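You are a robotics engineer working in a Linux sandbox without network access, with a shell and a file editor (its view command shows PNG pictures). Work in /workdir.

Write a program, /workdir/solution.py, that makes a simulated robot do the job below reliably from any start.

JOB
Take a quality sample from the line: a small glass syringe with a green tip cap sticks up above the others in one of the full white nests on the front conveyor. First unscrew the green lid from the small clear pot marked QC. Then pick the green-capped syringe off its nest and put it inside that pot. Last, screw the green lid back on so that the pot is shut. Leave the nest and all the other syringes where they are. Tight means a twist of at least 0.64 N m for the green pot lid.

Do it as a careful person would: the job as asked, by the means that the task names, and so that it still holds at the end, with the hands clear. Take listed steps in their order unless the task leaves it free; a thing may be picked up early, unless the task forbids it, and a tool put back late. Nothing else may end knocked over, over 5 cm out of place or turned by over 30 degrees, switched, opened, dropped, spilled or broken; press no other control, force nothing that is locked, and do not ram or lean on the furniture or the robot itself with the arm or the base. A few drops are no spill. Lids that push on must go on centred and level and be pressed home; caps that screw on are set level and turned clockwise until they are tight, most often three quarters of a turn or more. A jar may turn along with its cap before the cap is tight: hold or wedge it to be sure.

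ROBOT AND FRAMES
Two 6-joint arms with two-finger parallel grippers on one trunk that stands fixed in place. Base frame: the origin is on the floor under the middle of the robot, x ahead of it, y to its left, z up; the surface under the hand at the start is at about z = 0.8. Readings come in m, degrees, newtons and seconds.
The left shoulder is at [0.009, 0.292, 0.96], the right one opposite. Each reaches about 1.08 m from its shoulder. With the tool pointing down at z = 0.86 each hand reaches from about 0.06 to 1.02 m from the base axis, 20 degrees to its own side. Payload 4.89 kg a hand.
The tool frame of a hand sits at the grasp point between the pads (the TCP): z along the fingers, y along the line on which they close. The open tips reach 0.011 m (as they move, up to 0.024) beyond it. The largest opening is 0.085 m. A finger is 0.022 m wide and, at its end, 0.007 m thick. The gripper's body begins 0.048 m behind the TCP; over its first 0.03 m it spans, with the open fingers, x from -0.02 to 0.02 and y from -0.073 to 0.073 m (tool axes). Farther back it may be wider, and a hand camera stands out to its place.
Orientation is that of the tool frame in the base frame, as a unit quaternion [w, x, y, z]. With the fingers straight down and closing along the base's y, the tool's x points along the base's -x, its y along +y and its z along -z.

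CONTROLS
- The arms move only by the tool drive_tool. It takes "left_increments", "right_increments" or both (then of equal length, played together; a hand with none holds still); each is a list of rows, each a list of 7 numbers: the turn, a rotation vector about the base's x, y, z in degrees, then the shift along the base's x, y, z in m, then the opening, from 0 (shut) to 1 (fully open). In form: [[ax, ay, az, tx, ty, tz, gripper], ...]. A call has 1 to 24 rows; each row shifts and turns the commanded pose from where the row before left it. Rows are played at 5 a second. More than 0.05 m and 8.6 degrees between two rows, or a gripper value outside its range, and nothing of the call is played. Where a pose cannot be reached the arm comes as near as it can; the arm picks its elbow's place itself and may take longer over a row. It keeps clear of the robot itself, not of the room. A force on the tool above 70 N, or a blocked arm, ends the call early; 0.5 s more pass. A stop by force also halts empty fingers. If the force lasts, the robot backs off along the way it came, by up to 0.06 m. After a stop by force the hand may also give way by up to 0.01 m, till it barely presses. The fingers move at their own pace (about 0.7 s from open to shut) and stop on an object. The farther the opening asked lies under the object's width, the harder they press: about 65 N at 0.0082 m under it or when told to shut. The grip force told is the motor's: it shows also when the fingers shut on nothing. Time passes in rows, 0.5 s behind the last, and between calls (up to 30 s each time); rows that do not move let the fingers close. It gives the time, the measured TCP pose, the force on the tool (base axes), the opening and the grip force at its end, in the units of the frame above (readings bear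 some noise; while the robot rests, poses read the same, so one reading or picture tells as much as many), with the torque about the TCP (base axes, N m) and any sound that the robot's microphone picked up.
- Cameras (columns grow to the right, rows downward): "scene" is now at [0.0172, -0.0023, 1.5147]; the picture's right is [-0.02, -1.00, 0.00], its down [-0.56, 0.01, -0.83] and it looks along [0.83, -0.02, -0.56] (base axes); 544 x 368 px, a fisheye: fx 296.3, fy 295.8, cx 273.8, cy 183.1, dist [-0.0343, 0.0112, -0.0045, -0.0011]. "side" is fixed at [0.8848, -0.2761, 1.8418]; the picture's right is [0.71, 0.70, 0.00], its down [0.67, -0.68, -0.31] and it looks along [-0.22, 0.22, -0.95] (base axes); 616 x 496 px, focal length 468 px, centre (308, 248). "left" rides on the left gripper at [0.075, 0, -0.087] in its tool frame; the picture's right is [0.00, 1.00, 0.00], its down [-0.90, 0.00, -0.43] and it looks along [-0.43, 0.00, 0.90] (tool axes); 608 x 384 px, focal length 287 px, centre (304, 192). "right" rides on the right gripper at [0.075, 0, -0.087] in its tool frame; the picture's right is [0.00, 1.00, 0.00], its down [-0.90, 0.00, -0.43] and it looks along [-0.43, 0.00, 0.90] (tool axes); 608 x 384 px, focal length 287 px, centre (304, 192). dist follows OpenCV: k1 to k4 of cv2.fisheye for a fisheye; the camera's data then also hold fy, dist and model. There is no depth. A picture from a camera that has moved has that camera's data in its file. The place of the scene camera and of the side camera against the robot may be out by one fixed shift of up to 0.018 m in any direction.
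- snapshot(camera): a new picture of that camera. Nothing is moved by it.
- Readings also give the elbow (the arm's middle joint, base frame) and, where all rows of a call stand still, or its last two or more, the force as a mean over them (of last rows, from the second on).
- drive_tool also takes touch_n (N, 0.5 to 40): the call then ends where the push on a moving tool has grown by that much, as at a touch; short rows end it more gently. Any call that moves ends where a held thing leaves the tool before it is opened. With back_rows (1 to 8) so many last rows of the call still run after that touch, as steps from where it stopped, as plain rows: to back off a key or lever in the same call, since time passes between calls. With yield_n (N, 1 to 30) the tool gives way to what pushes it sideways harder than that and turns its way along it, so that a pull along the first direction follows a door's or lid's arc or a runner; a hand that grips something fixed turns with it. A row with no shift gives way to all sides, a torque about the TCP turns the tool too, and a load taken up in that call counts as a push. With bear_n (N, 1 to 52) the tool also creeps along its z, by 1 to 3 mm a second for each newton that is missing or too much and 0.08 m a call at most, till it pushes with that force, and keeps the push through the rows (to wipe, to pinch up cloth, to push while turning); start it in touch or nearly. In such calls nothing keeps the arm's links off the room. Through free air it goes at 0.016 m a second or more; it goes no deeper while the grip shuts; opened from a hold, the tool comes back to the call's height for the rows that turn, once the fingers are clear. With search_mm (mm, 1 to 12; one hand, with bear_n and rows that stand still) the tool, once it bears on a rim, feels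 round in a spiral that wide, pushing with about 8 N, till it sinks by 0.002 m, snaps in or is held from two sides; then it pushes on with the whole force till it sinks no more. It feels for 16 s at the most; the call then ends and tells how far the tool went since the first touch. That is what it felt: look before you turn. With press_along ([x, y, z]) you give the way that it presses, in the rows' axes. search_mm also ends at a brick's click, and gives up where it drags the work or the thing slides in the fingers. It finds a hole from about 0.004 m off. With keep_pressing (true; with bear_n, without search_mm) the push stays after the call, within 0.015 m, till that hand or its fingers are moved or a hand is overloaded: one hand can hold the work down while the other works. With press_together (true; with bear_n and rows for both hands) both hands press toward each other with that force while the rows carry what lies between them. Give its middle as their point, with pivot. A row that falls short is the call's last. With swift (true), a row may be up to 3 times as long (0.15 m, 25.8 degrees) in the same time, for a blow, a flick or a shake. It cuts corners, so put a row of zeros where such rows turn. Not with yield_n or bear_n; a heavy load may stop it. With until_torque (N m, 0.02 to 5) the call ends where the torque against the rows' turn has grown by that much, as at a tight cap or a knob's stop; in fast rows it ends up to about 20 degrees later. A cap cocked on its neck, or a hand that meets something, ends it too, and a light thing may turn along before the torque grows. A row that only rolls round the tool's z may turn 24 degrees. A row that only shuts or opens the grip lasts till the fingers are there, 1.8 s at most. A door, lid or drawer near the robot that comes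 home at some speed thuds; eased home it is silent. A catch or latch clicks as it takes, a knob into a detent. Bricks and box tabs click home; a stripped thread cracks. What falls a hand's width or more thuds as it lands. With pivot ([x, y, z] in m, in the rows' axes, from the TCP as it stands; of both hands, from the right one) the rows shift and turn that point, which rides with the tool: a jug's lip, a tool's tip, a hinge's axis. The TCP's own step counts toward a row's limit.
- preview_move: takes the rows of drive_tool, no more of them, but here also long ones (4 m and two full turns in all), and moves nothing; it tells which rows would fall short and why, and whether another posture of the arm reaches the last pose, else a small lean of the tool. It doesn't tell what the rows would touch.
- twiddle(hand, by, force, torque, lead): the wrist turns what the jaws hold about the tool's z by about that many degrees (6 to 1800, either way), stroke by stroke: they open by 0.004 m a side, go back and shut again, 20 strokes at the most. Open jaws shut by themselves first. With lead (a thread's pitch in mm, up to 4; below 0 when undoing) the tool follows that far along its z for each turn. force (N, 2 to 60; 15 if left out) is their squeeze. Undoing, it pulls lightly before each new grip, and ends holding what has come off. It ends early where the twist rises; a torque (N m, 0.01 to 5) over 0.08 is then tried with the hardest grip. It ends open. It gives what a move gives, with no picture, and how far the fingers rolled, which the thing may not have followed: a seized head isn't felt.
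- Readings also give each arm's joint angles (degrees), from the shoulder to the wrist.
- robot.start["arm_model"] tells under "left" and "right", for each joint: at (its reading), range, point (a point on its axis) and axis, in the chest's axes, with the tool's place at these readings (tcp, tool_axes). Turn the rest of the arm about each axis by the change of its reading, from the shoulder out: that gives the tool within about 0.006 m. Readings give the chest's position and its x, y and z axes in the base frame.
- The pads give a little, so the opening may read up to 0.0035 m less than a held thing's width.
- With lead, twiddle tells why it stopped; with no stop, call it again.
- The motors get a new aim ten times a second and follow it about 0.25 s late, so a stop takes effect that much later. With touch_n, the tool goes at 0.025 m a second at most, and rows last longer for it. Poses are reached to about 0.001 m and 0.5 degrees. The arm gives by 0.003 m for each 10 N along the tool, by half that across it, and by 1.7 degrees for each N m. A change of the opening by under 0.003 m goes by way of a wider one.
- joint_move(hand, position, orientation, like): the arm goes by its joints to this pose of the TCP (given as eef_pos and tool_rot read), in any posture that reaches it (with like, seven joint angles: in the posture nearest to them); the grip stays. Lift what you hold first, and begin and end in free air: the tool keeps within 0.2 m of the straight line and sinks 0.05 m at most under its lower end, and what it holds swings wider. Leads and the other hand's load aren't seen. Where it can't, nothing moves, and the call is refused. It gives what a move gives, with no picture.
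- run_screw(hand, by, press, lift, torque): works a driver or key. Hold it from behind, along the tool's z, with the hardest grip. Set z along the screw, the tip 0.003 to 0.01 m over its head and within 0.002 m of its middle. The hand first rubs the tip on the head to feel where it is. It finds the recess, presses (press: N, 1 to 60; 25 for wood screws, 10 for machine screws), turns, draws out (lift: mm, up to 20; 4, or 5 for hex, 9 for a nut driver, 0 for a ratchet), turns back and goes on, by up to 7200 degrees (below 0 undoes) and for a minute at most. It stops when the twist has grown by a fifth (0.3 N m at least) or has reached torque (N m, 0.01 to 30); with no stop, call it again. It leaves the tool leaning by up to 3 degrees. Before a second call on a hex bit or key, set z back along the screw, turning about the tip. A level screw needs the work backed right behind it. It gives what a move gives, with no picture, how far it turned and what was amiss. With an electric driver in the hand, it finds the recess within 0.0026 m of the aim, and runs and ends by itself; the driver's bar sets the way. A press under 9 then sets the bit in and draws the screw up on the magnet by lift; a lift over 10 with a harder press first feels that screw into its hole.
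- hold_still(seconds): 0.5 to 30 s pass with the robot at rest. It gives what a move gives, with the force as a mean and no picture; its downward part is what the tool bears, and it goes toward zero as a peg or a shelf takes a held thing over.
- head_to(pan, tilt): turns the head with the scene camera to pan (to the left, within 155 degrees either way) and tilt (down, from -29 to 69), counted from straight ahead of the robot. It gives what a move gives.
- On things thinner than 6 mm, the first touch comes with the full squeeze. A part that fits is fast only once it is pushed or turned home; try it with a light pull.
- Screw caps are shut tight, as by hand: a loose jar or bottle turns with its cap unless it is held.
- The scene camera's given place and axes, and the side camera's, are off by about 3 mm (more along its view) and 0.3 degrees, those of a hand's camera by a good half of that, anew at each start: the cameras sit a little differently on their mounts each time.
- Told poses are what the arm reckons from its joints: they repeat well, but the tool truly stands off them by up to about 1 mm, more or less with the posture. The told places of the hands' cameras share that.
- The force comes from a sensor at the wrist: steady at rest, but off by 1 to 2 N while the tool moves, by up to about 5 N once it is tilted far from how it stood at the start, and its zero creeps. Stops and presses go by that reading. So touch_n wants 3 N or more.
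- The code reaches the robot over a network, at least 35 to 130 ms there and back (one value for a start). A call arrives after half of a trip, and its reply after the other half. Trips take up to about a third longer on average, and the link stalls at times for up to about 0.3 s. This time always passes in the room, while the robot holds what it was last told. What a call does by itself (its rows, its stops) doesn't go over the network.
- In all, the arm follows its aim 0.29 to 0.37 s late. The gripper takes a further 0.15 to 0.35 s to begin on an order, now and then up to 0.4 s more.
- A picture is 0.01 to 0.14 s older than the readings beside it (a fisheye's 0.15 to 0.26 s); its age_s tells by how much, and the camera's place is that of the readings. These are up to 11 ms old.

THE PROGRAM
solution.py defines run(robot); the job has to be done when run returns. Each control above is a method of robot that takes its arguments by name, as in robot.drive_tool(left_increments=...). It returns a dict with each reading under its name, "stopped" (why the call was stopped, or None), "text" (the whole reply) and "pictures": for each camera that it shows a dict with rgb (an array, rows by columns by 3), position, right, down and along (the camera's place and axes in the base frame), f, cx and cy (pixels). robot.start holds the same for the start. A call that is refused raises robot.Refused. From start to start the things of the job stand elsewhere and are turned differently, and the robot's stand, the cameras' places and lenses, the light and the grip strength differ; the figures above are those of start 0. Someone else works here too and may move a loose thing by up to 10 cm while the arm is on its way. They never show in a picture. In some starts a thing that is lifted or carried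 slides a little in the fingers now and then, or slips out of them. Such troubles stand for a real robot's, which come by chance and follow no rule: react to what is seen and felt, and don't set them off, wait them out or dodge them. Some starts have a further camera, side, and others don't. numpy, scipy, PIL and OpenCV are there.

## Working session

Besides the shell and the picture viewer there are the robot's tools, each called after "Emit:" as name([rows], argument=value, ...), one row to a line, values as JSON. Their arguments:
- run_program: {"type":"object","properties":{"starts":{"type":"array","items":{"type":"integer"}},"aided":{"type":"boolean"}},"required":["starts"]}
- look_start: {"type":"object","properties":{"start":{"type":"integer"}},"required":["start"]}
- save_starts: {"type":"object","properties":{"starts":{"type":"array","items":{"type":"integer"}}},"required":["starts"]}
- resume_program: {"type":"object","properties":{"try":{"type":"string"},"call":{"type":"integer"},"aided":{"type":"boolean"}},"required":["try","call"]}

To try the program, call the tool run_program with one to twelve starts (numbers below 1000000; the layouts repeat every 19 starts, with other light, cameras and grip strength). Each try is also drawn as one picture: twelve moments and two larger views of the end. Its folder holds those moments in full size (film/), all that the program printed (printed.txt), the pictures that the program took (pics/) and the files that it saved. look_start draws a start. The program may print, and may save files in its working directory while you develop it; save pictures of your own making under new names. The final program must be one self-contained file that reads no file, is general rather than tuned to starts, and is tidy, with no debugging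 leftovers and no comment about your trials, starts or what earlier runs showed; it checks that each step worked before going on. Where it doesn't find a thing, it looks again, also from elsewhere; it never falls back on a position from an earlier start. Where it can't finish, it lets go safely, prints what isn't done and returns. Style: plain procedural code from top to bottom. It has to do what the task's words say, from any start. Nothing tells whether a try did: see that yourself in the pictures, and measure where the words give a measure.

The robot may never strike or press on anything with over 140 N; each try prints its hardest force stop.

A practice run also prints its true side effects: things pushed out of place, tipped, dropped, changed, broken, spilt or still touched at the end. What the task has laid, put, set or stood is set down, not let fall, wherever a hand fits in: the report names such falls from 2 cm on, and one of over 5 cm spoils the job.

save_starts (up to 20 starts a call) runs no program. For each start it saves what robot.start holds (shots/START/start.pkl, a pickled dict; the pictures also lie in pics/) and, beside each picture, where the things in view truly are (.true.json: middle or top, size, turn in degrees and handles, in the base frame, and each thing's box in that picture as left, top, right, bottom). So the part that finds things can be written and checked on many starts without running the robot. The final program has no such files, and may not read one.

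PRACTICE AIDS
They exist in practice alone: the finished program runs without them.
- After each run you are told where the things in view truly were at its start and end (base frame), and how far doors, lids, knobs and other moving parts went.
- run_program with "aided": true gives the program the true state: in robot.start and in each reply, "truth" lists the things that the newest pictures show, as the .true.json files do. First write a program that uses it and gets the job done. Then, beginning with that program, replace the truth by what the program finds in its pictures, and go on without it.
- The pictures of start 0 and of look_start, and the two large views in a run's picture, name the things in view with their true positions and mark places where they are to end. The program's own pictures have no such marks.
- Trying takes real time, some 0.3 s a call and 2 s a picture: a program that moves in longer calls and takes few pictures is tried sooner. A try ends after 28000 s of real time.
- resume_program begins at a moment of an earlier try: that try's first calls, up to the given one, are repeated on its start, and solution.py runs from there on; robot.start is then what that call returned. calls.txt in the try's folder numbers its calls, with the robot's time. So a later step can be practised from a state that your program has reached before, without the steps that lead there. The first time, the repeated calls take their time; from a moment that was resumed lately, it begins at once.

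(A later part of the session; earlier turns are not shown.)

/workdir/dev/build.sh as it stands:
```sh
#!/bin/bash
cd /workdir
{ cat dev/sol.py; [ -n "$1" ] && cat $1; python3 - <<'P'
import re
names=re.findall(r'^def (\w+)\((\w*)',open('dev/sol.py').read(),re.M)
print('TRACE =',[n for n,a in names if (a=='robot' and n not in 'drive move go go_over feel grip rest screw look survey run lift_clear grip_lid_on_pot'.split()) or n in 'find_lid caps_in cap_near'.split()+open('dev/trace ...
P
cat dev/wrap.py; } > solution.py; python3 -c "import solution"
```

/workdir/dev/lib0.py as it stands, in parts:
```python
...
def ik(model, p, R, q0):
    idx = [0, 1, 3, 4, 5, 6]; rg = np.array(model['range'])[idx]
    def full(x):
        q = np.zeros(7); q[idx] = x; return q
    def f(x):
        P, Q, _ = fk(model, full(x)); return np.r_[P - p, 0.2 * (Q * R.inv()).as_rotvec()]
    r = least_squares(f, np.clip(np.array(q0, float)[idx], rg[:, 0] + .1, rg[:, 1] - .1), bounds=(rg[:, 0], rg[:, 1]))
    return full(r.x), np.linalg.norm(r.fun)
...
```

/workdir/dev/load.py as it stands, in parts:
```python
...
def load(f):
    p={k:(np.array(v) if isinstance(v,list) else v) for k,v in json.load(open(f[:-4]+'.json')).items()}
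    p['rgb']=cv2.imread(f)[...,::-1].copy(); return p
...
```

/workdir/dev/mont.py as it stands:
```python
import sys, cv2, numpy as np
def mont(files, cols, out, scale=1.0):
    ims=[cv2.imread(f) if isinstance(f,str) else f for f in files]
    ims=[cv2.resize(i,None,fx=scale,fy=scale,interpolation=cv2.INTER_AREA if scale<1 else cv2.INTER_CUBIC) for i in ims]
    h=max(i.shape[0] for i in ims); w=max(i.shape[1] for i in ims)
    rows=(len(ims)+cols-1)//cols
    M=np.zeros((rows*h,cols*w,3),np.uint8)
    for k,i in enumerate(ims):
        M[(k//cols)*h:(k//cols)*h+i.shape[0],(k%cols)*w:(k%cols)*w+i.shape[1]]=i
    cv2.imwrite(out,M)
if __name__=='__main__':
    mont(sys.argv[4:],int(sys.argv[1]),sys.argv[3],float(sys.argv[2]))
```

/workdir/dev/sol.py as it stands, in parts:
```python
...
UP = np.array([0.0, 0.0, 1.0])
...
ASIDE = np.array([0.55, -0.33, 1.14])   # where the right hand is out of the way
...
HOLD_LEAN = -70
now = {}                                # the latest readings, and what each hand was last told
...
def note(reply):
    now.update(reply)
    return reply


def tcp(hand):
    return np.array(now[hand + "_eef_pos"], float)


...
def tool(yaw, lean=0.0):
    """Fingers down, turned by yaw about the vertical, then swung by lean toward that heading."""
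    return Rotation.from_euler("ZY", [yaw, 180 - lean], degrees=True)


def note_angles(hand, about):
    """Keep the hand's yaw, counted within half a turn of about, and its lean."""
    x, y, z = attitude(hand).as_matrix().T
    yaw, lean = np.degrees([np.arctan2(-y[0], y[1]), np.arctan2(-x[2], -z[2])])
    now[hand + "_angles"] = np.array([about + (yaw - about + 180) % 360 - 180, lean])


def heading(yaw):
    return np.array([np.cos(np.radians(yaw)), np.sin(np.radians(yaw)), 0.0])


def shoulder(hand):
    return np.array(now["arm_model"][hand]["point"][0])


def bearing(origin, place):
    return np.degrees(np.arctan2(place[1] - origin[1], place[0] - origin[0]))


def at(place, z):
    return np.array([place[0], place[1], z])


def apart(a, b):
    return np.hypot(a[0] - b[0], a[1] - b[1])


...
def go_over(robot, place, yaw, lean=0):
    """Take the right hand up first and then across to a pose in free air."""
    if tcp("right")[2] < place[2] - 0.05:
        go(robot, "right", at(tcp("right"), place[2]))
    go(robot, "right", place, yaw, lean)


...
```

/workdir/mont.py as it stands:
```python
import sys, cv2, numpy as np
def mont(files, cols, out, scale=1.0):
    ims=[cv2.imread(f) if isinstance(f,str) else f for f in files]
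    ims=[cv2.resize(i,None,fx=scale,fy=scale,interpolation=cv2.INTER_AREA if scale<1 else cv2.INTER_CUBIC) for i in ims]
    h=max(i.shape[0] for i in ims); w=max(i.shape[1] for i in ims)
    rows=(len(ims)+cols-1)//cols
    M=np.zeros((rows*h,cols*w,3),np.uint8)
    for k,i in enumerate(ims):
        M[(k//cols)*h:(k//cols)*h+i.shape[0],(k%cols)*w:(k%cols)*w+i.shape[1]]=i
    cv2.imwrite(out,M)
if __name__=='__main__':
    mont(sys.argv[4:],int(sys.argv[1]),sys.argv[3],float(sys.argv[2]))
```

View /workdir/v/a.png

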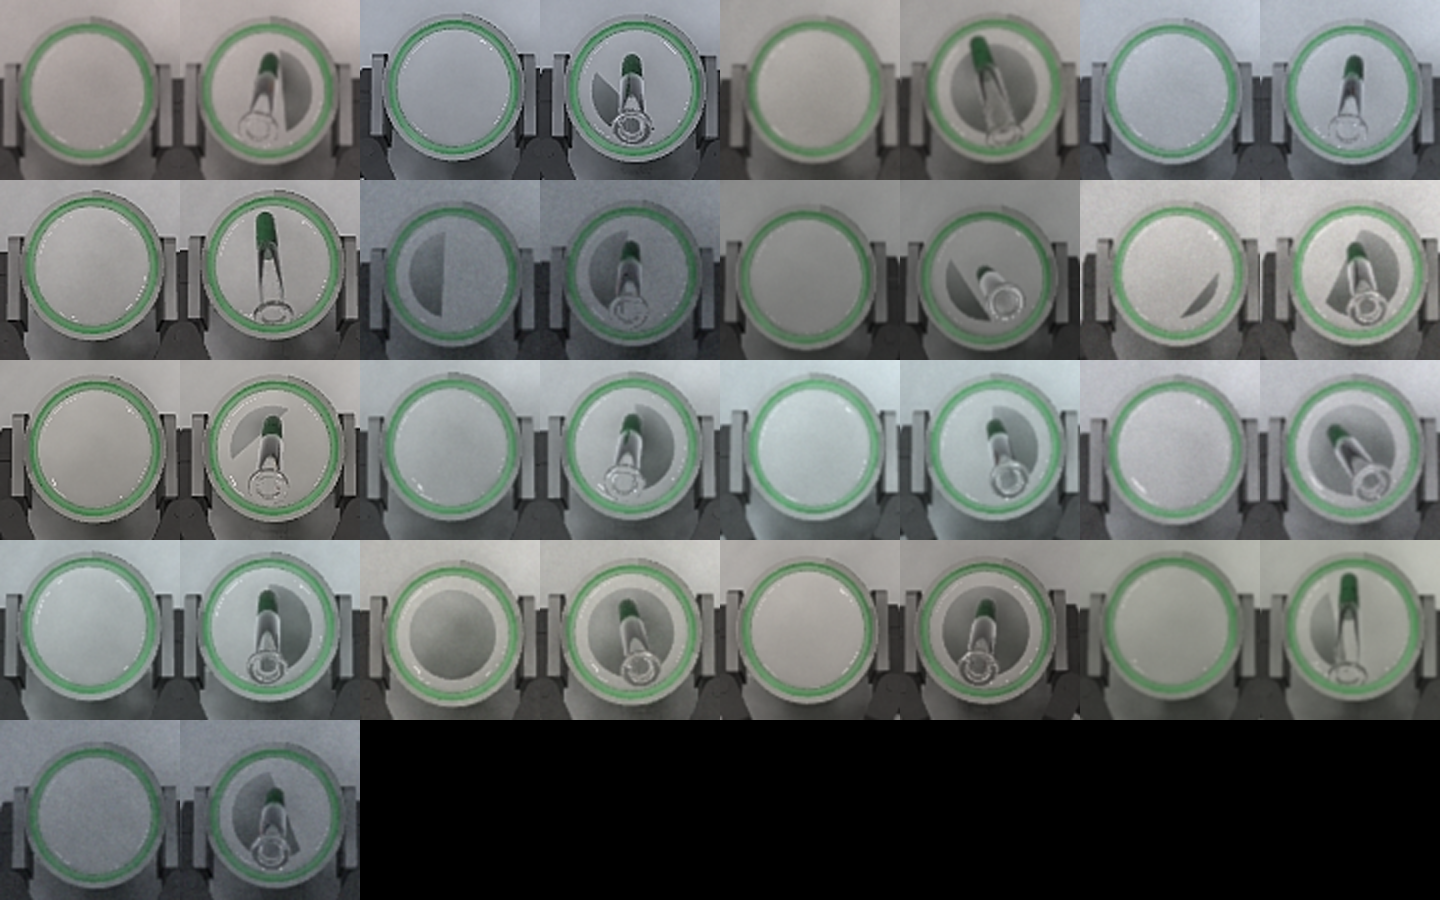

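```bash
cd /workdir && cut -c1-330 runs/014_start33/log.txt | head -40; cat runs/014_start33/printed.txt | cut -c1-900; echo; grep -n -A14 '>>> hold_pot' runs/011_start14/log.txt | cut -c1-260
```

```text
>>> hold_pot []
>>> search_lid [0.8865]
1 t1.5 drive r [0.5497, -0.3296, 1.1398] y0.0 l0.1 F[-0.1, -0.1, -0.1] Tz0.0 w0.0851 g0.0 
2 t2.9 head_ r [0.55, -0.3297, 1.1398] y-0.0 l-0.0 F[0.2, 0.2, -0.4] Tz-0.01 w0.0851 g0.0 
3 snap scene
      TRUE quality sample pot ([0.444, 0.05, 0.841], -90.0, 0)
      TRUE green capped syringe ([0.926, -0.085, 0.948], -90.0, 0)
      TRUE green pot lid ([0.444, 0.05, 0.879], -90.0, 0)
      TRUE steel tray ([0.576, 0.12, 0.809], -88.0, 0)
      TRUE reject pot ([0.569, -0.08, 0.841], -90.0, 0)
   <<< find_lid = [0.4505, 0.0589, 0.8879]
   <<< search_lid = [0.4505, 0.0589, 0.8865]
4 t5.3 joint l [0.3601, 0.2031, 1.0164] y122.2 l-70.2 F[-1.7, -1.2, 1.8] Tz0.34 w0.0851 g0.1 
5 t6.2 drive l [0.3614, 0.1998, 1.0033] y122.2 l-70.1 F[-2.0, -1.8, 2.0] Tz0.38 w0.0851 g0.2 ["left hand out of reach, approached as far as the arm can: row 1 (row 1: the arm would meet the robot's body; s"]
6 t7.1 drive l [0.3614, 0.1998, 1.0034] y122.2 l-70.1 F[-2.0, -1.7, 2.0] Tz0.39 w0.0851 g0.0 ["left hand out of reach, approached as far as the arm can: row 1 (row 1: the arm would meet the robot's body; s"]
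7 t8.0 drive l [0.3614, 0.1998, 1.0034] y122.2 l-70.1 F[-2.2, -1.8, 1.9] Tz0.41 w0.0851 g0.0 ["left hand out of reach, approached as far as the arm can: row 1 (row 1: the arm would meet the robot's body; s"]
>>> let_go [{}]
8 t9.1 drive r [0.5503, -0.3294, 1.1005] y-0.0 l-0.0 F[0.1, -0.7, -0.7] Tz0.0 w0.0851 g0.1 
9 t10.3 drive l [0.3614, 0.1998, 1.0034] y122.2 l-70.1 F[-2.0, -1.7, 1.9] Tz0.4 w0.0851 g0.2 
10 t11.6 drive l [0.3419, 0.231, 1.0163] y122.4 l-70.1 F[-1.1, -0.8, 1.2] Tz0.21 w0.0851 g0.0 ["left hand out of reach, approached as far as the arm can: row 3 (row 3: the arm would meet the robot's body; s"]
   <<< let_go = None
Not done: unscrewing the lid, putting the syringe in the pot, screwing the lid back on (the left hand did not get to [0.37  0.186 0.927]: out of reach).
EVENTS ["5:left hand out of reach, approached as far as the arm can: row 1 (row 1: the arm would meet the robot's body; short by 0.005 m and ", "6:left hand out of reach, approached as far as the arm can: row 1 (row 1: the arm would meet the robot's body; short by 0.02 m and 0", "7:left hand out of reach, approached as far as the arm can: row 1 (row 1: the arm would meet the robot's body; short by 0.02 m and 0", "10:left hand out of reach, approached as far as the arm can: row 3 (row 3: the arm would meet the robot's body; short by 0.02 m and 0"]

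2:>>> hold_pot []
3->>> find_pot []
4-2 t2.8 head_ r [0.5498, -0.3298, 1.1408] y-0.1 l0.0 F[-0.6, 0.4, 0.1] Tz0.0 w0.0851 g0.1 
5-3 snap scene
6-      TRUE quality sample pot ([0.444, 0.05, 0.841], -90.0, 0)
7-      TRUE green capped syringe ([0.926, -0.085, 0.948], -90.0, 0)
8-      TRUE green pot lid ([0.444, 0.05, 0.879], -90.0, 0)
9-      TRUE steel tray ([0.576, 0.12, 0.809], -88.0, 0)
10-      TRUE reject pot ([0.569, -0.08, 0.841], -90.0, 0)
11-   <<< find_lid = [0.4581, 0.0498, 0.8862]
12-   <<< find_pot = [0.4581, 0.0498, 0.8865]
13-4 t6.6 joint l [0.3676, 0.1937, 1.0168] y122.2 l-70.0 F[0.1, 2.0, -1.4] Tz-0.13 w0.0851 g0.0 
14-5 t8.3 drive l [0.3791, 0.1767, 0.926] y122.0 l-70.1 F[-1.1, 1.5, -1.3] Tz0.05 w0.0851 g0.0 
15-6 snap left
16-   <<< find_lid = [0.443, 0.0484, 0.8871]
```

```bash
cd /workdir && sed -n '/>>> pick_lid/,$p' runs/014_start32/log.txt | cut -c1-250 | head -50
```

```text
>>> pick_lid [{'top': [0.6398, 0.0147, 0.8863], 'shut': [0.6395, 0.0134, 0.8855], 'yaw': 130.9463, 'bench': 0.7998, 'spot': [0.6495, -0.1566, 0.799]}]
95 t168.7 drive r [0.6008, 0.0589, 1.0998] y130.9 l-9.7 F[0.2, 0.9, -0.4] Tz-0.03 w0.0848 g0.0 
96 t171.1 drive r [0.6501, -0.1865, 1.1] y89.7 l-0.1 F[0.0, 0.5, 0.1] Tz-0.01 w0.0848 g0.1 
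97 snap right
      TRUE quality sample pot ([0.64, 0.014, 0.842], -91.0, 0)
   <<< find_lid = [0.6501, -0.1575, 0.8145]
   <<< roomiest_yaw = 90
98 t172.5 drive r [0.6504, -0.1572, 1.0149] y90.2 l-0.4 F[0.3, 0.5, -0.1] Tz0.0 w0.0848 g0.0 
99 t179.6 drive r [0.6502, -0.1578, 0.8535] y90.2 l-0.3 F[0.5, 0.6, 0.3] Tz-0.01 w0.0848 g0.0 
100 snap right
      TRUE quality sample pot ([0.64, 0.015, 0.842], -91.0, 0)
   <<< find_lid = [0.6493, -0.1566, 0.8138]
101 t181.1 drive r [0.6491, -0.1566, 0.8449] y90.2 l-0.3 F[0.0, 0.1, 0.1] Tz0.01 w0.066 g0.0 
102 t183.4 drive r [0.6492, -0.1568, 0.8233] y90.2 l-0.3 F[0.2, 0.7, 0.4] Tz0.0 w0.066 g0.0 
103 t185.5 drive r [0.6492, -0.1568, 0.8234] y90.2 l-0.3 F[0.2, 0.5, 0.4] Tz0.02 w0.0508 g80.5 
   <<< pick_lid = None
>>> seat_lid [{'top': [0.6398, 0.0147, 0.8863], 'shut': [0.6395, 0.0134, 0.8855], 'yaw': 130.9463, 'bench': 0.7998, 'spot': [0.6495, -0.1566, 0.799]}]
104 t187.4 drive r [0.6487, -0.1565, 0.9395] y90.2 l-0.3 F[-0.1, 0.4, -0.5] Tz-0.01 w0.0508 g80.6 
105 t190.7 drive r [0.6404, 0.0153, 0.9391] y175.9 l-0.1 F[0.4, 0.3, 0.0] Tz0.0 w0.0508 g80.9 
106 snap right
      TRUE green pot lid ([0.641, 0.015, 0.923], -92.0, 1)
   <<< lid_in_hand = [0.6414, 0.0152, 0.9311]
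107 t192.2 drive r [0.6385, 0.0148, 0.9153] y175.8 l-0.1 F[0.0, 0.5, 0.0] Tz0.0 w0.0508 g80.7 
108 t195.4 drive r [0.6386, 0.0147, 0.9065] y175.8 l-0.1 F[0.1, 0.5, 0.5] Tz0.0 w0.0508 g80.3 ['stopped in row 13 (right hand): the force on the tool changed by as much as was asked; the commanded pose now ']
109 t213.5 drive r [0.6397, 0.0176, 0.8979] y175.3 l-0.2 F[-0.5, -6.1, 6.0] Tz-0.01 w0.0508 g80.4 ['the right tool went since the first touch: [0.0005, 0.003, 0.0001]']
110 t216.5 drive r [0.6398, 0.0152, 0.8982] y175.2 l-0.2 F[0.7, 0.5, -0.3] Tz0.0 w0.0665 g0.1 
111 snap left
      TRUE green pot lid ([0.64, 0.015, 0.882], -93.0, 0)
   <<< find_lid = [0.6397, 0.0135, 0.8888]
   <<< seat_lid = True
>>> screw_tight [{'top': [0.6398, 0.0147, 0.8863], 'shut': [0.6395, 0.0134, 0.8855], 'yaw': 130.9463, 'bench': 0.7998, 'spot': [0.6495, -0.1566, 0.799]}]
112 t217.6 drive r [0.6385, 0.0187, 0.8941] y176.3 l-0.1 F[0.6, 0.7, 0.1] Tz0.01 w0.0665 g0.2 
113 t218.5 drive r [0.6409, 0.0146, 0.8982] y175.9 l-0.2 F[-0.2, 0.8, -0.1] Tz-0.01 w0.0665 g0.0 
114 t220.4 drive r [0.6409, 0.0146, 0.8983] y175.9 l-0.2 F[-0.5, 0.8, 2.1] Tz-0.01 w0.0508 g81.8 
115 t225.7 drive r [0.64, 0.0146, 0.8975] y86.0 l-0.4 F[-1.5, -2.8, 0.6] Tz0.05 w0.0508 g81.8 
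116 t227.4 drive r [0.6401, 0.0148, 0.8977] y86.0 l-0.4 F[-0.3, 0.4, -0.2] Tz0.01 w0.0665 g0.1 
117 t230.8 drive r [0.6404, 0.0146, 0.8968] y176.0 l-0.4 F[0.5, 0.4, 0.3] Tz-0.01 w0.0665 g0.1 
118 t232.9 drive r [0.6404, 0.0145, 0.8972] y175.9 l-0.4 F[0.6, 0.2, -0.3] Tz0.0 w0.0504 g81.7 
119 t238.2 drive r [0.64, 0.0146, 0.8963] y85.8 l-0.6 F[-0.1, -2.0, -0.2] Tz0.04 w0.0504 g81.7 
120 t239.9 drive r [0.6401, 0.0148, 0.8967] y85.7 l-0.2 F[0.4, 0.2, 0.3] Tz-0.02 w0.0668 g0.0 
121 t243.2 drive r [0.6403, 0.015, 0.8956] y176.0 l-0.1 F[0.4, 0.6, -0.4] Tz-0.01 w0.0668 g0.1 
122 t245.3 drive r [0.6403, 0.0148, 0.8959] y175.9 l-0.1 F[-0.3, -0.1, 2.7] Tz0.0 w0.0508 g81.7 
123 t249.8 drive r [0.6398, 0.0145, 0.8954] y106.8 l-0.2 F[1.0, 0.1, -0.1] Tz-0.49 w0.0508 g82.1 ['stopped in row 20 (right hand): the torque grew by the amount asked; the commanded pose is now the measured on']
124 t250.9 drive r [0.6399, 0.0143, 0.8952] y105.5 l-0.3 F[0.2, 0.1, -0.6] Tz0.12 w0.0508 g81.2 
125 t252.1 hold_ r [0.64, 0.0144, 0.8953] y105.5 l-0.3 F[0.6, 0.4, -0.6] Tz0.22 w0.0508 g81.5 
126 t253.2 drive r [0.6398, 0.0143, 0.8952] y103.6 l-0.3 F[0.5, 0.6, -0.3] Tz0.53 w0.0508 g81.6 
127 t254.4 hold_ r [0.6398, 0.0143, 0.8952] y103.6 l-0.3 F[0.3, 0.6, 0.0] Tz0.53 w0.0508 g82.0 
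128 t255.5 drive r [0.6397, 0.0143, 0.8952] y101.1 l-0.3 F[-0.4, 0.2, 0.1] Tz0.65 w0.0508 g81.6 
129 t256.7 hold_ r [0.6397, 0.0143, 0.8952] y101.1 l-0.3 F[-0.4, 0.3, 0.1] Tz0.63 w0.0508 g81.8 
130 t257.8 drive r [0.6397, 0.0143, 0.8952] y98.9 l-0.4 F[0.4, 0.2, -0.1] Tz0.75 w0.0508 g81.4 
```

```bash
cd /workdir && python3 - <<'E'
import pickle,glob,json,numpy as np
s=pickle.load(open('shots/14/start.pkl','rb'))
print(s['arm_model']['left']['point'], s['arm_model']['left']['range'])
for n in range(19):
    f=glob.glob(f'shots/{n}/**/*scene*.true.json',recursive=True)[0]
    t=json.load(open(f))
    t=t if isinstance(t,list) else t.get('things',t)
    p=[x for x in t if x['name']=='quality sample pot'][0]
    c=np.array(p['centre'])
    print(n,c,[(x['name'],(np.array(x.get('centre',x.get('top')))-[c[0],c[1],0]).round(2).tolist()) for x in t if x['name'] not in('quality sample pot','green pot lid','reject pot','red pot lid','steel tray') and np.hypot(*(np.array(x.get('centre',x.get('top')))-c)[:2])<0.45 and (x.get('centre',x.get('top'))[1]>c[1]) and x.get('centre',x.get('top'))[0]<0.8])
E
ls shots/14/pics; python3 mont.py 2 1.3 v/a.png runs/014_start33/pics/000_s*.png runs/014_start33/pics/003_scene.png; cat dev/t1.py | head -40
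```

```text
[[0.06, 0.42, 0.0], [0.0684, 0.2823, 0.0], [0.0684, 0.2823, 0.0], [0.0512, 0.4124, 0.4249], [0.4423, 0.4363, 0.4142], [0.45, 0.3095, 0.4142], [0.5498, 0.3156, 0.3142]] [[-170.0, 170.0], [-95.0, 112.0], [0.0, 0.0], [2.0, 164.0], [-66.0, 273.0], [-170.0, 170.0], [-175.0, 175.0]]
0 [ 0.59  -0.044  0.841] []
1 [0.54  0.103 0.841] [('blue sample rack', [0.14, 0.27, 0.82])]
2 [0.59  0.004 0.841] [('blue sample rack', [0.14, 0.37, 0.82])]
3 [ 0.59  -0.109  0.841] []
4 [ 0.54  -0.035  0.841] [('blue sample rack', [0.14, 0.4, 0.82])]
5 [ 0.59  -0.062  0.841] []
6 [0.498 0.05  0.841] [('blue sample rack', [0.28, 0.32, 0.82])]
7 [0.54  0.035 0.841] [('blue sample rack', [0.14, 0.38, 0.82])]
8 [0.54  0.071 0.841] [('blue sample rack', [0.14, 0.25, 0.82])]
9 [0.59  0.034 0.841] []
10 [0.485 0.    0.841] [('blue sample rack', [0.29, 0.32, 0.82])]
11 [0.54  0.084 0.841] [('blue sample rack', [0.14, 0.29, 0.82])]
12 [0.59  0.08  0.841] [('blue sample rack', [0.14, 0.29, 0.82])]
13 [0.64  0.015 0.841] []
14 [0.444 0.05  0.841] [('blue sample rack', [0.28, 0.32, 0.82])]
15 [ 0.54  -0.104  0.841] []
16 [0.431 0.    0.841] [('blue sample rack', [0.29, 0.32, 0.82])]
17 [ 0.59  -0.123  0.841] []
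18 [0.459 0.05  0.841] [('blue sample rack', [0.27, 0.32, 0.82])]
000_left.json
000_left.png
000_left.true.json
000_right.json
000_right.png
000_right.true.json
000_scene.json
000_scene.png
000_scene.true.json
000_side.json
000_side.png
000_side.true.json

def _test(robot):
    note(robot.start)
    now.update(left_opening=0.0, right_opening=0.0, camera_shift=np.array([0.0008,0.0002,0.001]))
    note_angles("left", 120); note_angles("right", 120)
    pot={'top': np.array([0.4846, -0.0012, 0.8866]), 'yaw': 121.1072, 'shut': np.array([0.4844, -0.0025, 0.8833]), 'bench': 0.8001}
    over = pot["top"] + (LID_GRIP + 0.026) * UP
    for off in ([0,0],[0.0015,0],[-0.0015,0],[0,0.003],[-0.005,0.001],[0.003,0.002]):
        go(robot,"right",over+[*off,0])
        find_lid(look(robot,"right"),tcp("right")[2]-LID_GRIP,tcp("right"),0.03)
        feel(robot, "right", pot["top"] + [*off,0]+ (LID_GRIP - 0.003) * UP)
        r=note(robot.drive_tool(right_increments=[[0,0,0,0,0,0,0]]*3,bear_n=8,search_mm=5))
        print(off,tcp("right"),r['t'],r['stopped'],[l for l in r['text'].split('\n') if not l.startswith(('left','right','chest','head','t:'))])
        look(robot,"left")
        go(robot,"right",at(tcp("right"),over[2]))
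    set_lid_down(robot,np.array([0.5044,-0.172,0.8]))
    rim=at(pot['top'],0.883)
    for yaw,lean,h in ((121,0,0.23),(121,-10,0.23),(20,-10,0.17)):
        go(robot,"right",at(tcp("right"),1.03))
        p=rim+h*UP-tool(yaw,lean).apply([0.075,0,-0.087])
        go(robot,"right",at(p,1.03),yaw,lean)
        go(robot,"right",p)
        look(robot,"right")
```

View /workdir/runs/014_start33/film.png

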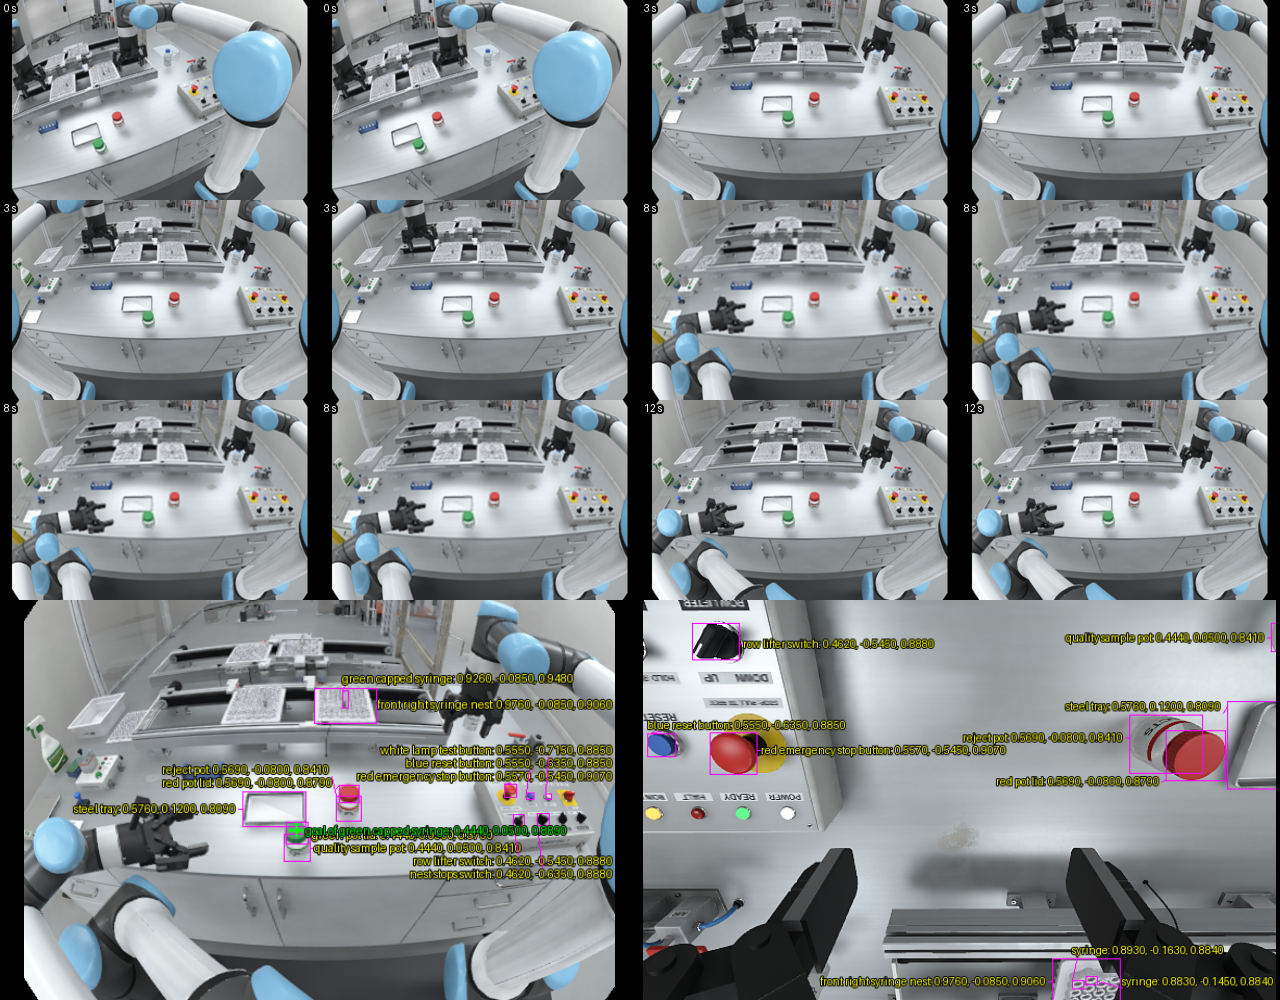

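```bash
cd /workdir && cat > dev/t2.py <<'E'

def _test(robot):
    note(robot.start)
    now.update(left_opening=0.085, right_opening=0.085, camera_shift=np.zeros(3))
    note_angles("left", 0); note_angles("right", 0)
    go_over(robot, ASIDE, 0)
    note(robot.joint_move(hand="left", position=[0.48,0.15,1.02], orientation=np.roll(tool(115, HOLD_LEAN).as_quat(), 1).tolist(), like=[15, 0, 0, 125, 20, -55, -10]))
    print(now["left_joint angles"])
    for xy in ((0.43,0.06),(0.43,-0.1),(0.38,0.0),(0.38,0.1),(0.44,0.15),(0.54,0.2)):
        top=at(xy,0.8865); line=[]
        for add in (165,155,145,135):
            yaw=bearing(shoulder("left"), top)+add; back=heading(yaw)
            pts=[tcp("left")]+[top+g*back+h*UP for g,h in ((0.17,0.13),(0.15,0.04),(0.1,-0.04),(0.007,-0.048))]
            rows=[[0,0,0,*map(float,b-a),1] for a,b in zip(pts,pts[1:])]
            rows[0][2]=float(yaw-115)
            t=robot.preview_move(left_increments=rows)["text"]
            print(xy,add,round(yaw),t[:170].replace("\n"," "))
E
dev/build.sh dev/t2.py
```

```text
(no output)
```

Emit:
run_program(starts=[33], aided=true)

```text
start 33: the program ran to its end; ended at 6 s after 26 calls; force stops 0; side effects: none; picture: runs/015_start33/film.png
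truly, at the start (base frame, m): quality sample pot middle [0.444, 0.05, 0.841], turned -90.0 degrees; green capped syringe middle [0.926, -0.085, 0.948], turned -90.0 degrees; front right syringe nest middle [0.976, -0.085, 0.906], turned -90.0 degrees; red pot lid middle [0.569, -0.08, 0.879], turned -90.0 degrees; reject pot middle [0.569, -0.08, 0.841], turned -90.0 degrees; green pot lid middle [0.444, 0.05, 0.879], turned -90.0 degrees; syringe middle [0.883, -0.145, 0.884], turned -90.0 degrees; steel tray middle [0.576, 0.12, 0.809], turned -88.0 degrees; syringe middle [0.893, -0.163, 0.884], turned -90.0 degrees; syringe middle [0.883, -0.111, 0.884], turned -90.0 degrees; syringe middle [0.893, -0.128, 0.884], turned -90.0 degrees; syringe middle [0.883, -0.077, 0.884], turned -90.0 degrees; syringe middle [0.903, -0.145, 0.884], turned -90.0 degrees; syringe middle [0.893, -0.094, 0.884], turned -90.0 degrees; syringe middle [0.903, -0.111, 0.884], turned -90.0 degrees; syringe middle [0.913, -0.163, 0.884], turned -90.0 degrees
truly, at the end (base frame, m): quality sample pot middle [0.444, 0.05, 0.841], turned -90.0 degrees; green capped syringe middle [0.926, -0.085, 0.948], turned -90.0 degrees; front right syringe nest middle [0.976, -0.085, 0.906], turned -90.0 degrees; green pot lid middle [0.444, 0.05, 0.879], turned -90.0 degrees; steel tray middle [0.576, 0.12, 0.809], turned -88.0 degrees; red pot lid middle [0.569, -0.08, 0.879], turned -90.0 degrees; reject pot middle [0.569, -0.08, 0.841], turned -90.0 degrees; red emergency stop button middle [0.557, -0.545, 0.907], slid to 0.0 (shut 0.0, open 0.007); row lifter switch middle [0.462, -0.545, 0.888], turned to 45.0 degrees (shut -45.0, open 45.0); blue sample rack middle [0.725, 0.37, 0.817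], turned -90.0 degrees; blue reset button middle [0.555, -0.635, 0.885], slid to -0.0 (shut 0.0, open 0.004); nest stops switch middle [0.462, -0.635, 0.888], turned to -45.0 degrees (shut -45.0, open 45.0); syringe middle [0.883, 0.164, 0.884], turned -90.0 degrees; syringe middle [0.883, 0.199, 0.884], turned -90.0 degrees; syringe middle [0.883, 0.233, 0.884], turned -90.0 degrees; syringe middle [0.893, 0.147, 0.884], turned -90.0 degrees
truly, parts that move: red emergency stop button slides from 0 (shut) to 7 (open) mm: 0 at the start, 0 to 0 on the way, 0 at the end; row lifter switch turns from -45 (shut) to 45 (open) degrees: 45 at the start, 45 to 45 on the way, 45 at the end; blue reset button slides from 0 (shut) to 4 (open) mm: -0 at the start, -0 to -0 on the way, -0 at the end; nest stops switch turns from -45 (shut) to 45 (open) degrees: -45 at the start, -45 to -45 on the way, -45 at the end
f the arm reaches the last pose)
(0.38, 0.0) 165 112 every row is in reach
(0.38, 0.0) 155 102 every row is in reach
(0.38, 0.0) 145 92 left hand would fall short: row 1 (row 1: joint 4 at its end (1 is at the shoulder); short by 0.025 m and 5.0 degrees; another posture of the arm reaches the last pose)
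(0.38, 0.0) 135 82 left hand would fall short: row 1, 2 (row 1: joint 4 at its end (1 is at the shoulder); short by 0.034 m and 14.0 degrees; another posture of the arm reaches the last pos
(0.38, 0.1) 165 120 left hand would fall short: row 1, 2, 3, 4 (row 1: joint 4 at its end (1 is at the shoulder); short by 0.064 m and 1.0 degrees; another posture of the arm reaches the las
(0.38, 0.1) 155 110 left hand would fall short: row 1, 2, 3 (row 1: joint 4 at its end (1 is at the shoulder); short by 0.071 m and 2.0 degrees; another posture of the arm reaches the last p
(0.38, 0.1) 145 100 left hand would fall short: row 1, 2 (row 1: joint 4 at its end (1 is at the shoulder); short by 0.081 m and 7.0 degrees; another posture of the arm reaches the last pose
(0.38, 0.1) 135 90 left hand would fall short: row 1, 2 (row 1: joint 4 at its end (1 is at the shoulder); short by 0.086 m and 13.0 degrees; another posture of the arm reaches the last pos
(0.44, 0.15) 165 130 left hand would fall short: row 1, 2, 3, 4 (row 1: joint 4 at its end (1 is at the shoulder); short by 0.05 m and 4.0 degrees; another posture of the arm reaches the last
(0.44, 0.15) 155 120 left hand would fall short: row 1, 2, 3 (row 1: joint 4 at its end (1 is at the shoulder); short by 0.06 m and 1.0 degrees; another posture of the arm reaches the last po
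(0.44, 0.15) 145 110 left hand would fall short: row 1, 2 (row 1: joint 4 at its end (1 is at the shoulder); short by 0.08 m and 2.0 degrees; another posture of the arm reaches the last pose)
(0.44, 0.15) 135 100 left hand would fall short: row 1, 2 (row 1: joint 4 at its end (1 is at the shoulder); short by 0.096 m and 9.0 degrees; another posture of the arm reaches the last pose
(0.54, 0.2) 165 140 every row is in reach
(0.54, 0.2) 155 130 every row is in reach
(0.54, 0.2) 145 120 left hand would fall short: row 1 (row 1: joint 4 at its end (1 is at the shoulder); short by 0.046 m and 1.0 degrees; another posture of the arm reaches the last pose)
(0.54, 0.2) 135 110 left hand would fall short: row 1, 2 (row 1: joint 4 at its end (1 is at the shoulder); short by 0.09 m and 2.0 degrees; another posture of the arm reaches the last pose)
EVENTS []
```

```bash
cd /workdir/dev && grep -n "^def \|^[a-zA-Z_]* *=" lib0.py; sed -n '/^def fk/,/^def [a-eg-hj-z]/p' lib0.py | head -40; head -9 ../runs/015_start33/printed.txt | cut -c1-150
```

```text
5:S = {}
6:def note(r):
8:def pos(h): return np.array(S[h + '_eef_pos'], float)
9:def rot(h):
11:def quat(R):
13:DOWN = Rot.from_quat([0, 1, 0, 0])
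14:def tool(yaw, lean=0.0):
16:def fk(model, q, chest=(0, 0, 0.96)):
25:def ik(model, p, R, q0):
33:G = {'left': 1.0, 'right': 1.0}
34:def move(robot, h, p=None, R=None, g=None, step=0.04, turn=8.0, **kw):
45:N = [0]
46:def snap(robot, cam, name):
49:def st(tag):
51:def tr(*names):
54:def grip(robot,h,g):
def fk(model, q, chest=(0, 0, 0.96)):
    R = np.eye(3); t = np.zeros(3); pts = []
    for a0, a, p, ax in zip(model['at'], q, model['point'], model['axis']):
        p = np.array(p); pts.append(R @ p + t + chest)
        n = np.linalg.norm(ax)
        if n < .5: continue
        Ri = Rot.from_rotvec(np.radians(a - a0) * np.array(ax) / n).as_matrix()
        t = R @ (p - Ri @ p) + t; R = R @ Ri
    return R @ model['tcp'] + t + chest, Rot.from_matrix(R @ np.array(model['tool_axes']).T), np.array(pts)
def ik(model, p, R, q0):
    idx = [0, 1, 3, 4, 5, 6]; rg = np.array(model['range'])[idx]
    def full(x):
        q = np.zeros(7); q[idx] = x; return q
    def f(x):
        P, Q, _ = fk(model, full(x)); return np.r_[P - p, 0.2 * (Q * R.inv()).as_rotvec()]
    r = least_squares(f, np.clip(np.array(q0, float)[idx], rg[:, 0] + .1, rg[:, 1] - .1), bounds=(rg[:, 0], rg[:, 1]))
    return full(r.x), np.linalg.norm(r.fun)
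G = {'left': 1.0, 'right': 1.0}
def move(robot, h, p=None, R=None, g=None, step=0.04, turn=8.0, **kw):
[-12.8, 9.1, 0.0, 116.2, -24.3, -23.3, -57.7]
(0.43, 0.06) 165 121 left hand would fall short: row 2, 3 (row 2: the arm would meet the robot's body; short by 0.089 m and 0.0 degrees; another postu
(0.43, 0.06) 155 111 left hand would fall short: row 1 (row 1: joint 4 at its end (1 is at the shoulder); short by 0.008 m and 0.0 degrees; another po
(0.43, 0.06) 145 101 left hand would fall short: row 1 (row 1: joint 4 at its end (1 is at the shoulder); short by 0.032 m and 4.0 degrees; another po
(0.43, 0.06) 135 91 left hand would fall short: row 1, 2 (row 1: joint 4 at its end (1 is at the shoulder); short by 0.043 m and 11.0 degrees; another
(0.43, -0.1) 165 110 every row is in reach
(0.43, -0.1) 155 100 every row is in reach
(0.43, -0.1) 145 90 every row is in reach
(0.43, -0.1) 135 80 left hand would fall short: row 1 (row 1: joint 4 at its end (1 is at the shoulder); short by 0.012 m and 5.0 degrees; another pos
```

```bash
cd /workdir/dev && cat > e6.py <<'E'
import pickle,numpy as np
from lib0 import fk,ik
from sol import tool,heading,bearing,UP,at
m=pickle.load(open('../shots/14/start.pkl','rb'))['arm_model']['left']
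for xy in ((0.444,0.05),(0.431,0),(0.43,0.065),(0.54,0.103),(0.4,0.1),(0.44,0.15),(0.47,0.17),(0.64,0.015),(0.59,-0.123)):
    top=at(xy,0.8865)
    for add in (175,165,155,145):
        yaw=bearing(m['point'][0],top)+add; q=[15,0,0,125,20,-55,-10]; o=[]
        for g,h in ((0.17,0.13),(0.15,0.04),(0.10,0.15),(0.10,0.04),(0.10,-0.04),(0.075,0.15),(0.075,0.04),(0.075,-0.048),(0.007,-0.048)):
            q,e=ik(m,top+g*heading(yaw)+h*UP,tool(yaw,-70),q); o.append(f'{q[3]:.0f}/{q[4]:.0f}/{q[5]:.0f}'+('!' if e>1e-3 else ' '))
        print(xy,add,round(yaw),*o)
E
python3 e6.py
```

```text
(0.444, 0.05) 175 131 152/-49/-20  152/-0/-26  134/-8/-42  144/16/-42  149/37/-42  130/-4/-47  141/19/-47  146/41/-47  135/39/-57 
(0.444, 0.05) 165 121 146/-55/-21  145/-19/-20  130/-19/-27  139/3/-27  142/21/-27  127/-13/-32  136/9/-32  140/28/-32  132/32/-43 
(0.444, 0.05) 155 111 137/-64/-24  136/-38/-21  124/-38/-21  130/-18/-21  132/-4/-21  121/-28/-23  128/-9/-23  130/7/-23  125/20/-31 
(0.444, 0.05) 145 101 128/-66/-25! 127/-55/-25  119/-59/-21  122/-41/-21  122/-30/-21  116/-50/-20  120/-33/-20  120/-20/-20  117/1/-23 
(0.431, 0) 175 126 141/-19/-28  148/11/-35  130/-4/-47  141/19/-47  145/38/-47  127/-1/-51  137/21/-51  141/40/-51  131/38/-59 
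(0.431, 0) 165 116 138/-37/-20  140/-6/-23  126/-13/-31  135/9/-31  139/25/-31  124/-8/-36  132/12/-36  136/30/-36  127/32/-45 
(0.431, 0) 155 106 131/-54/-21  131/-29/-20  120/-29/-23  127/-10/-23  129/4/-23  118/-22/-25  125/-3/-25  127/12/-25  122/21/-33 
(0.431, 0) 145 96 139/91/24  147/124/22  141/130/20  148/158/20  149/179/20  141/147/20  147/174/20  146/195/20  137/218/25 
(0.43, 0.065) 175 131 160/-66/-24! 159/-18/-20  136/-13/-36  147/12/-36  152/35/-36  133/-7/-43  144/17/-43  149/40/-43  138/40/-55 
(0.43, 0.065) 165 121 153/-66/-26! 150/-30/-21  133/-27/-24  141/-3/-24  144/16/-24  130/-17/-28  139/5/-28  142/25/-28  135/33/-40 
(0.43, 0.065) 155 111 141/-66/-26! 141/-44/-24  128/-46/-20  134/-25/-20  134/-10/-20  125/-35/-21  131/-14/-21  133/2/-21  128/19/-29 
(0.43, 0.065) 145 101 131/-66/-27! 131/-58/-27  123/-64/-22  126/-46/-22  125/-34/-22  120/-55/-20  124/-38/-20  123/-25/-20  120/-2/-22 
(0.54, 0.103) 175 142 139/-12/-33  145/14/-39  128/-2/-49  138/20/-49  143/39/-49  125/0/-53  135/21/-53  139/40/-53  128/37/-61 
(0.54, 0.103) 165 132 134/-29/-22  138/-1/-25  124/-10/-33  133/11/-33  137/27/-33  122/-7/-37  130/13/-37  134/30/-37  125/31/-46 
(0.54, 0.103) 155 122 128/-49/-20  129/-24/-20  118/-26/-24  125/-7/-24  127/6/-24  116/-19/-27  123/-1/-27  125/13/-27  119/21/-35 
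(0.54, 0.103) 145 112 120/-66/-23  120/-47/-21  111/-48/-20  115/-32/-20  116/-21/-20  108/-40/-21  114/-24/-21  115/-12/-21  111/4/-26 
(0.4, 0.1) 175 132 164/-66/-34! 164/-31/-30! 147/-47/-20  157/-13/-20  159/18/-20  139/-21/-30  151/5/-30  156/34/-30  146/41/-48 
(0.4, 0.1) 165 122 164/-66/-44! 164/-33/-40! 145/-57/-21  151/-27/-21  150/-5/-21  137/-37/-21  145/-11/-21  147/11/-21  141/31/-34 
(0.4, 0.1) 155 112 160/-66/-41! 150/-51/-34  140/-66/-23  143/-41/-23  141/-25/-23  134/-54/-20  139/-31/-20  138/-14/-20  134/13/-24 
(0.4, 0.1) 145 102 140/58/38  150/83/35  141/73/26  152/101/26  157/128/26  143/86/23  154/115/23  158/147/23  154/202/20 
(0.44, 0.15) 175 140 164/-66/-34! 164/-32/-30! 148/-48/-20  158/-14/-20  160/18/-20  139/-22/-30  151/5/-30  156/34/-30  146/41/-48 
(0.44, 0.15) 165 130 164/-66/-44! 164/-33/-41! 145/-58/-21  151/-27/-21  150/-6/-21  137/-38/-21  145/-12/-21  147/11/-21  141/31/-34 
(0.44, 0.15) 155 120 160/-66/-42! 150/-51/-34  140/-66/-23  143/-41/-23  141/-25/-23  134/-55/-20  139/-31/-20  138/-14/-20  134/13/-24 
(0.44, 0.15) 145 110 139/-66/-31! 138/-62/-35  132/-66/-24! 135/-54/-27  133/-42/-27  129/-66/-23! 132/-49/-23  131/-35/-23  126/-11/-20 
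(0.47, 0.17) 175 144 159/-66/-27! 164/-27/-27! 141/-30/-25  153/-2/-25  157/26/-25  137/-15/-35  149/10/-35  154/37/-35  144/41/-51 
(0.47, 0.17) 165 134 164/-66/-40! 161/-35/-34  140/-47/-20  147/-19/-20  148/1/-20  134/-30/-23  143/-5/-23  146/17/-23  139/32/-36 
(0.47, 0.17) 155 124 148/-66/-30! 147/-50/-31  136/-60/-21  140/-37/-21  139/-21/-21  131/-48/-20  136/-26/-20  136/-9/-20  132/16/-26 
(0.47, 0.17) 145 114 137/-66/-30! 136/-61/-32  129/-66/-24! 132/-52/-25  131/-40/-25  127/-65/-22  130/-46/-22  128/-32/-22  124/-8/-21 
(0.64, 0.015) 175 140 122/5/-56  126/21/-58  110/3/-62  118/21/-62  121/33/-62  106/3/-64  114/20/-64  117/33/-64  106/28/-68 
(0.64, 0.015) 165 130 117/-2/-39  121/14/-41  106/-2/-47  114/15/-47  117/27/-47  103/-2/-49  110/14/-49  113/27/-49  103/24/-54 
(0.64, 0.015) 155 120 108/-17/-27  111/-1/-29  99/-12/-34  106/4/-34  109/14/-34  96/-10/-37  104/5/-37  106/16/-37  97/16/-42 
(0.64, 0.015) 145 110 96/-40/-21  99/-24/-22  89/-29/-25  96/-15/-25  97/-5/-25  87/-25/-27  94/-12/-27  96/-1/-27  89/3/-32 
(0.59, -0.123) 175 129 114/6/-60  118/20/-62  102/2/-65  110/18/-65  113/30/-65  98/2/-66  105/17/-66  108/29/-66  96/23/-69 
(0.59, -0.123) 165 119 110/-0/-44  113/14/-46  98/-2/-50  106/13/-50  108/24/-50  94/-3/-52  102/12/-52  105/24/-52  93/19/-56 
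(0.59, -0.123) 155 109 100/-13/-31  104/1/-33  91/-11/-37  98/3/-37  101/13/-37  88/-11/-39  95/3/-39  98/14/-39  88/12/-45 
(0.59, -0.123) 145 99 88/-34/-23  91/-20/-24  80/-27/-27  87/-13/-27  89/-5/-27  78/-25/-29  85/-11/-29  87/-2/-29  79/0/-34 
```

```bash
cd /workdir && cat > dev/t2.py <<'E'

def _test(robot):
    note(robot.start)
    now.update(left_opening=0.085, right_opening=0.085, camera_shift=np.zeros(3))
    note_angles("left", 0); note_angles("right", 0)
    go_over(robot, ASIDE, 0)
    for xy in ((0.43,0.065),(0.444,0.05),(0.415,0.0),(0.43,-0.1),(0.38,0.0),(0.4,0.1),(0.44,0.15),(0.47,0.15),(0.47,0.18),(0.52,0.12),(0.54,0.2)):
        top=at(xy,0.8865)
        add=np.interp(apart(shoulder("left"),top),(0.47,0.55),(152,165))
        yaw=bearing(shoulder("left"), top)+add; back=heading(yaw)
        try:
            note(robot.joint_move(hand="left", position=(top+0.085*back+0.15*UP).tolist(), orientation=np.roll(tool(yaw, HOLD_LEAN).as_quat(), 1).tolist(), like=[15, 0, 0, 125, 20, -55, -10]))
        except robot.Refused as e:
            print(xy,'refused',e); continue
        pts=[tcp("left")]+[top+g*back+h*UP for g,h in ((0.085,0.05),(0.085,-0.04),(0.055,-0.048),(0.007,-0.048),(0.1,-0.014))]
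        rows=[[0,0,0,*map(float,b-a),1] for a,b in zip(pts,pts[1:])]
        t=robot.preview_move(left_increments=rows)["text"]
        print(xy,round(add),round(yaw),np.round(now["left_joint angles"]),t[:150].replace("\n"," "))
E
dev/build.sh dev/t2.py
```

```text
(no output)
```

Emit:
run_program(starts=[33], aided=true)

```text
start 33: the program ran to its end; ended at 26 s after 23 calls; force stops 0; side effects: none; picture: runs/016_start33/film.png
truly, at the start (base frame, m): quality sample pot middle [0.444, 0.05, 0.841], turned -90.0 degrees; green capped syringe middle [0.926, -0.085, 0.948], turned -90.0 degrees; front right syringe nest middle [0.976, -0.085, 0.906], turned -90.0 degrees; red pot lid middle [0.569, -0.08, 0.879], turned -90.0 degrees; reject pot middle [0.569, -0.08, 0.841], turned -90.0 degrees; green pot lid middle [0.444, 0.05, 0.879], turned -90.0 degrees; syringe middle [0.883, -0.145, 0.884], turned -90.0 degrees; steel tray middle [0.576, 0.12, 0.809], turned -88.0 degrees; syringe middle [0.893, -0.163, 0.884], turned -90.0 degrees; syringe middle [0.883, -0.111, 0.884], turned -90.0 degrees; syringe middle [0.893, -0.128, 0.884], turned -90.0 degrees; syringe middle [0.883, -0.077, 0.884], turned -90.0 degrees; syringe middle [0.903, -0.145, 0.884], turned -90.0 degrees; syringe middle [0.893, -0.094, 0.884], turned -90.0 degrees; syringe middle [0.903, -0.111, 0.884], turned -90.0 degrees; syringe middle [0.913, -0.163, 0.884], turned -90.0 degrees
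truly, at the end (base frame, m): quality sample pot middle [0.444, 0.05, 0.841], turned -90.0 degrees; green capped syringe middle [0.926, -0.085, 0.948], turned -90.0 degrees; front right syringe nest middle [0.976, -0.085, 0.906], turned -90.0 degrees; green pot lid middle [0.444, 0.05, 0.879], turned -90.0 degrees; steel tray middle [0.576, 0.12, 0.809], turned -88.0 degrees; red emergency stop button middle [0.557, -0.545, 0.907], slid to 0.0 (shut 0.0, open 0.007); row lifter switch middle [0.462, -0.545, 0.888], turned to 45.0 degrees (shut -45.0, open 45.0); blue sample rack middle [0.725, 0.37, 0.817], turned -90.0 degrees; red pot lid middle [0.569, -0.08, 0.879], turned -90.0 degrees; reject pot middle [0.569, -0.08, 0.841], turned -90.0 degrees; blue reset button middle [0.555, -0.635, 0.885], slid to -0.0 (shut 0.0, open 0.004); nest stops switch middle [0.462, -0.635, 0.888], turned to -45.0 degrees (shut -45.0, open 45.0); syringe middle [0.883, 0.267, 0.884], turned -90.0 degrees; syringe middle [0.883, 0.233, 0.884], turned -90.0 degrees; syringe middle [0.883, 0.302, 0.884], turned -90.0 degrees; syringe middle [0.883, 0.199, 0.884], turned -90.0 degrees
truly, parts that move: red emergency stop button slides from 0 (shut) to 7 (open) mm: 0 at the start, 0 to 0 on the way, 0 at the end; row lifter switch turns from -45 (shut) to 45 (open) degrees: 45 at the start, 45 to 45 on the way, 45 at the end; blue reset button slides from 0 (shut) to 4 (open) mm: -0 at the start, -0 to -0 on the way, -0 at the end; nest stops switch turns from -45 (shut) to 45 (open) degrees: -45 at the start, -45 to -45 on the way, -45 at the end
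(0.43, 0.065) 159 115 [-16.  -3.   0. 128. -31. -22. -64.] every row is in reach
(0.444, 0.05) 162 118 [-10.  -6.   0. 126. -19. -27. -46.] every row is in reach
(0.415, 0.0) 165 115 [  1.  -8.   0. 126. -12. -32. -35.] every row is in reach
(0.43, -0.1) 165 110 [ 18.   3.   0. 114.  -3. -43. -23.] every row is in reach
(0.38, 0.0) 161 109 [ -3.  -6.   0. 127. -22. -25. -50.] every row is in reach
(0.4, 0.1) 152 109 [-28. -37.   0. 148.  86.  22.  65.] left hand would fall short: row 1, 2, 3, 4, 5 (row 1: the arm would meet the robot's body; short by 0.006 m and 0.0 degrees; no clear posture reaches 
(0.44, 0.15) 152 117 [-36. -38.   0. 148.  86.  22.  64.] left hand would fall short: row 1, 2, 3, 4, 5 (row 1: the arm would meet the robot's body; short by 0.006 m and 0.0 degrees; no clear posture reaches 
(0.47, 0.15) 155 122 [-32.   2.   0. 131. -47. -20. -90.] every row is in reach
(0.47, 0.18) 153 122 [-39. -36.   0. 149.  96.  21.  72.] left hand would fall short: row 1, 2, 3, 4, 5 (row 1: the arm would meet the robot's body; short by 0.017 m and 0.0 degrees; another posture of the ar
(0.52, 0.12) 165 132 [-16.  -8.   0. 126. -12. -32. -35.] every row is in reach
(0.54, 0.2) 161 137 [-31.  -5.   0. 127. -22. -25. -50.] every row is in reach
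EVENTS []
```

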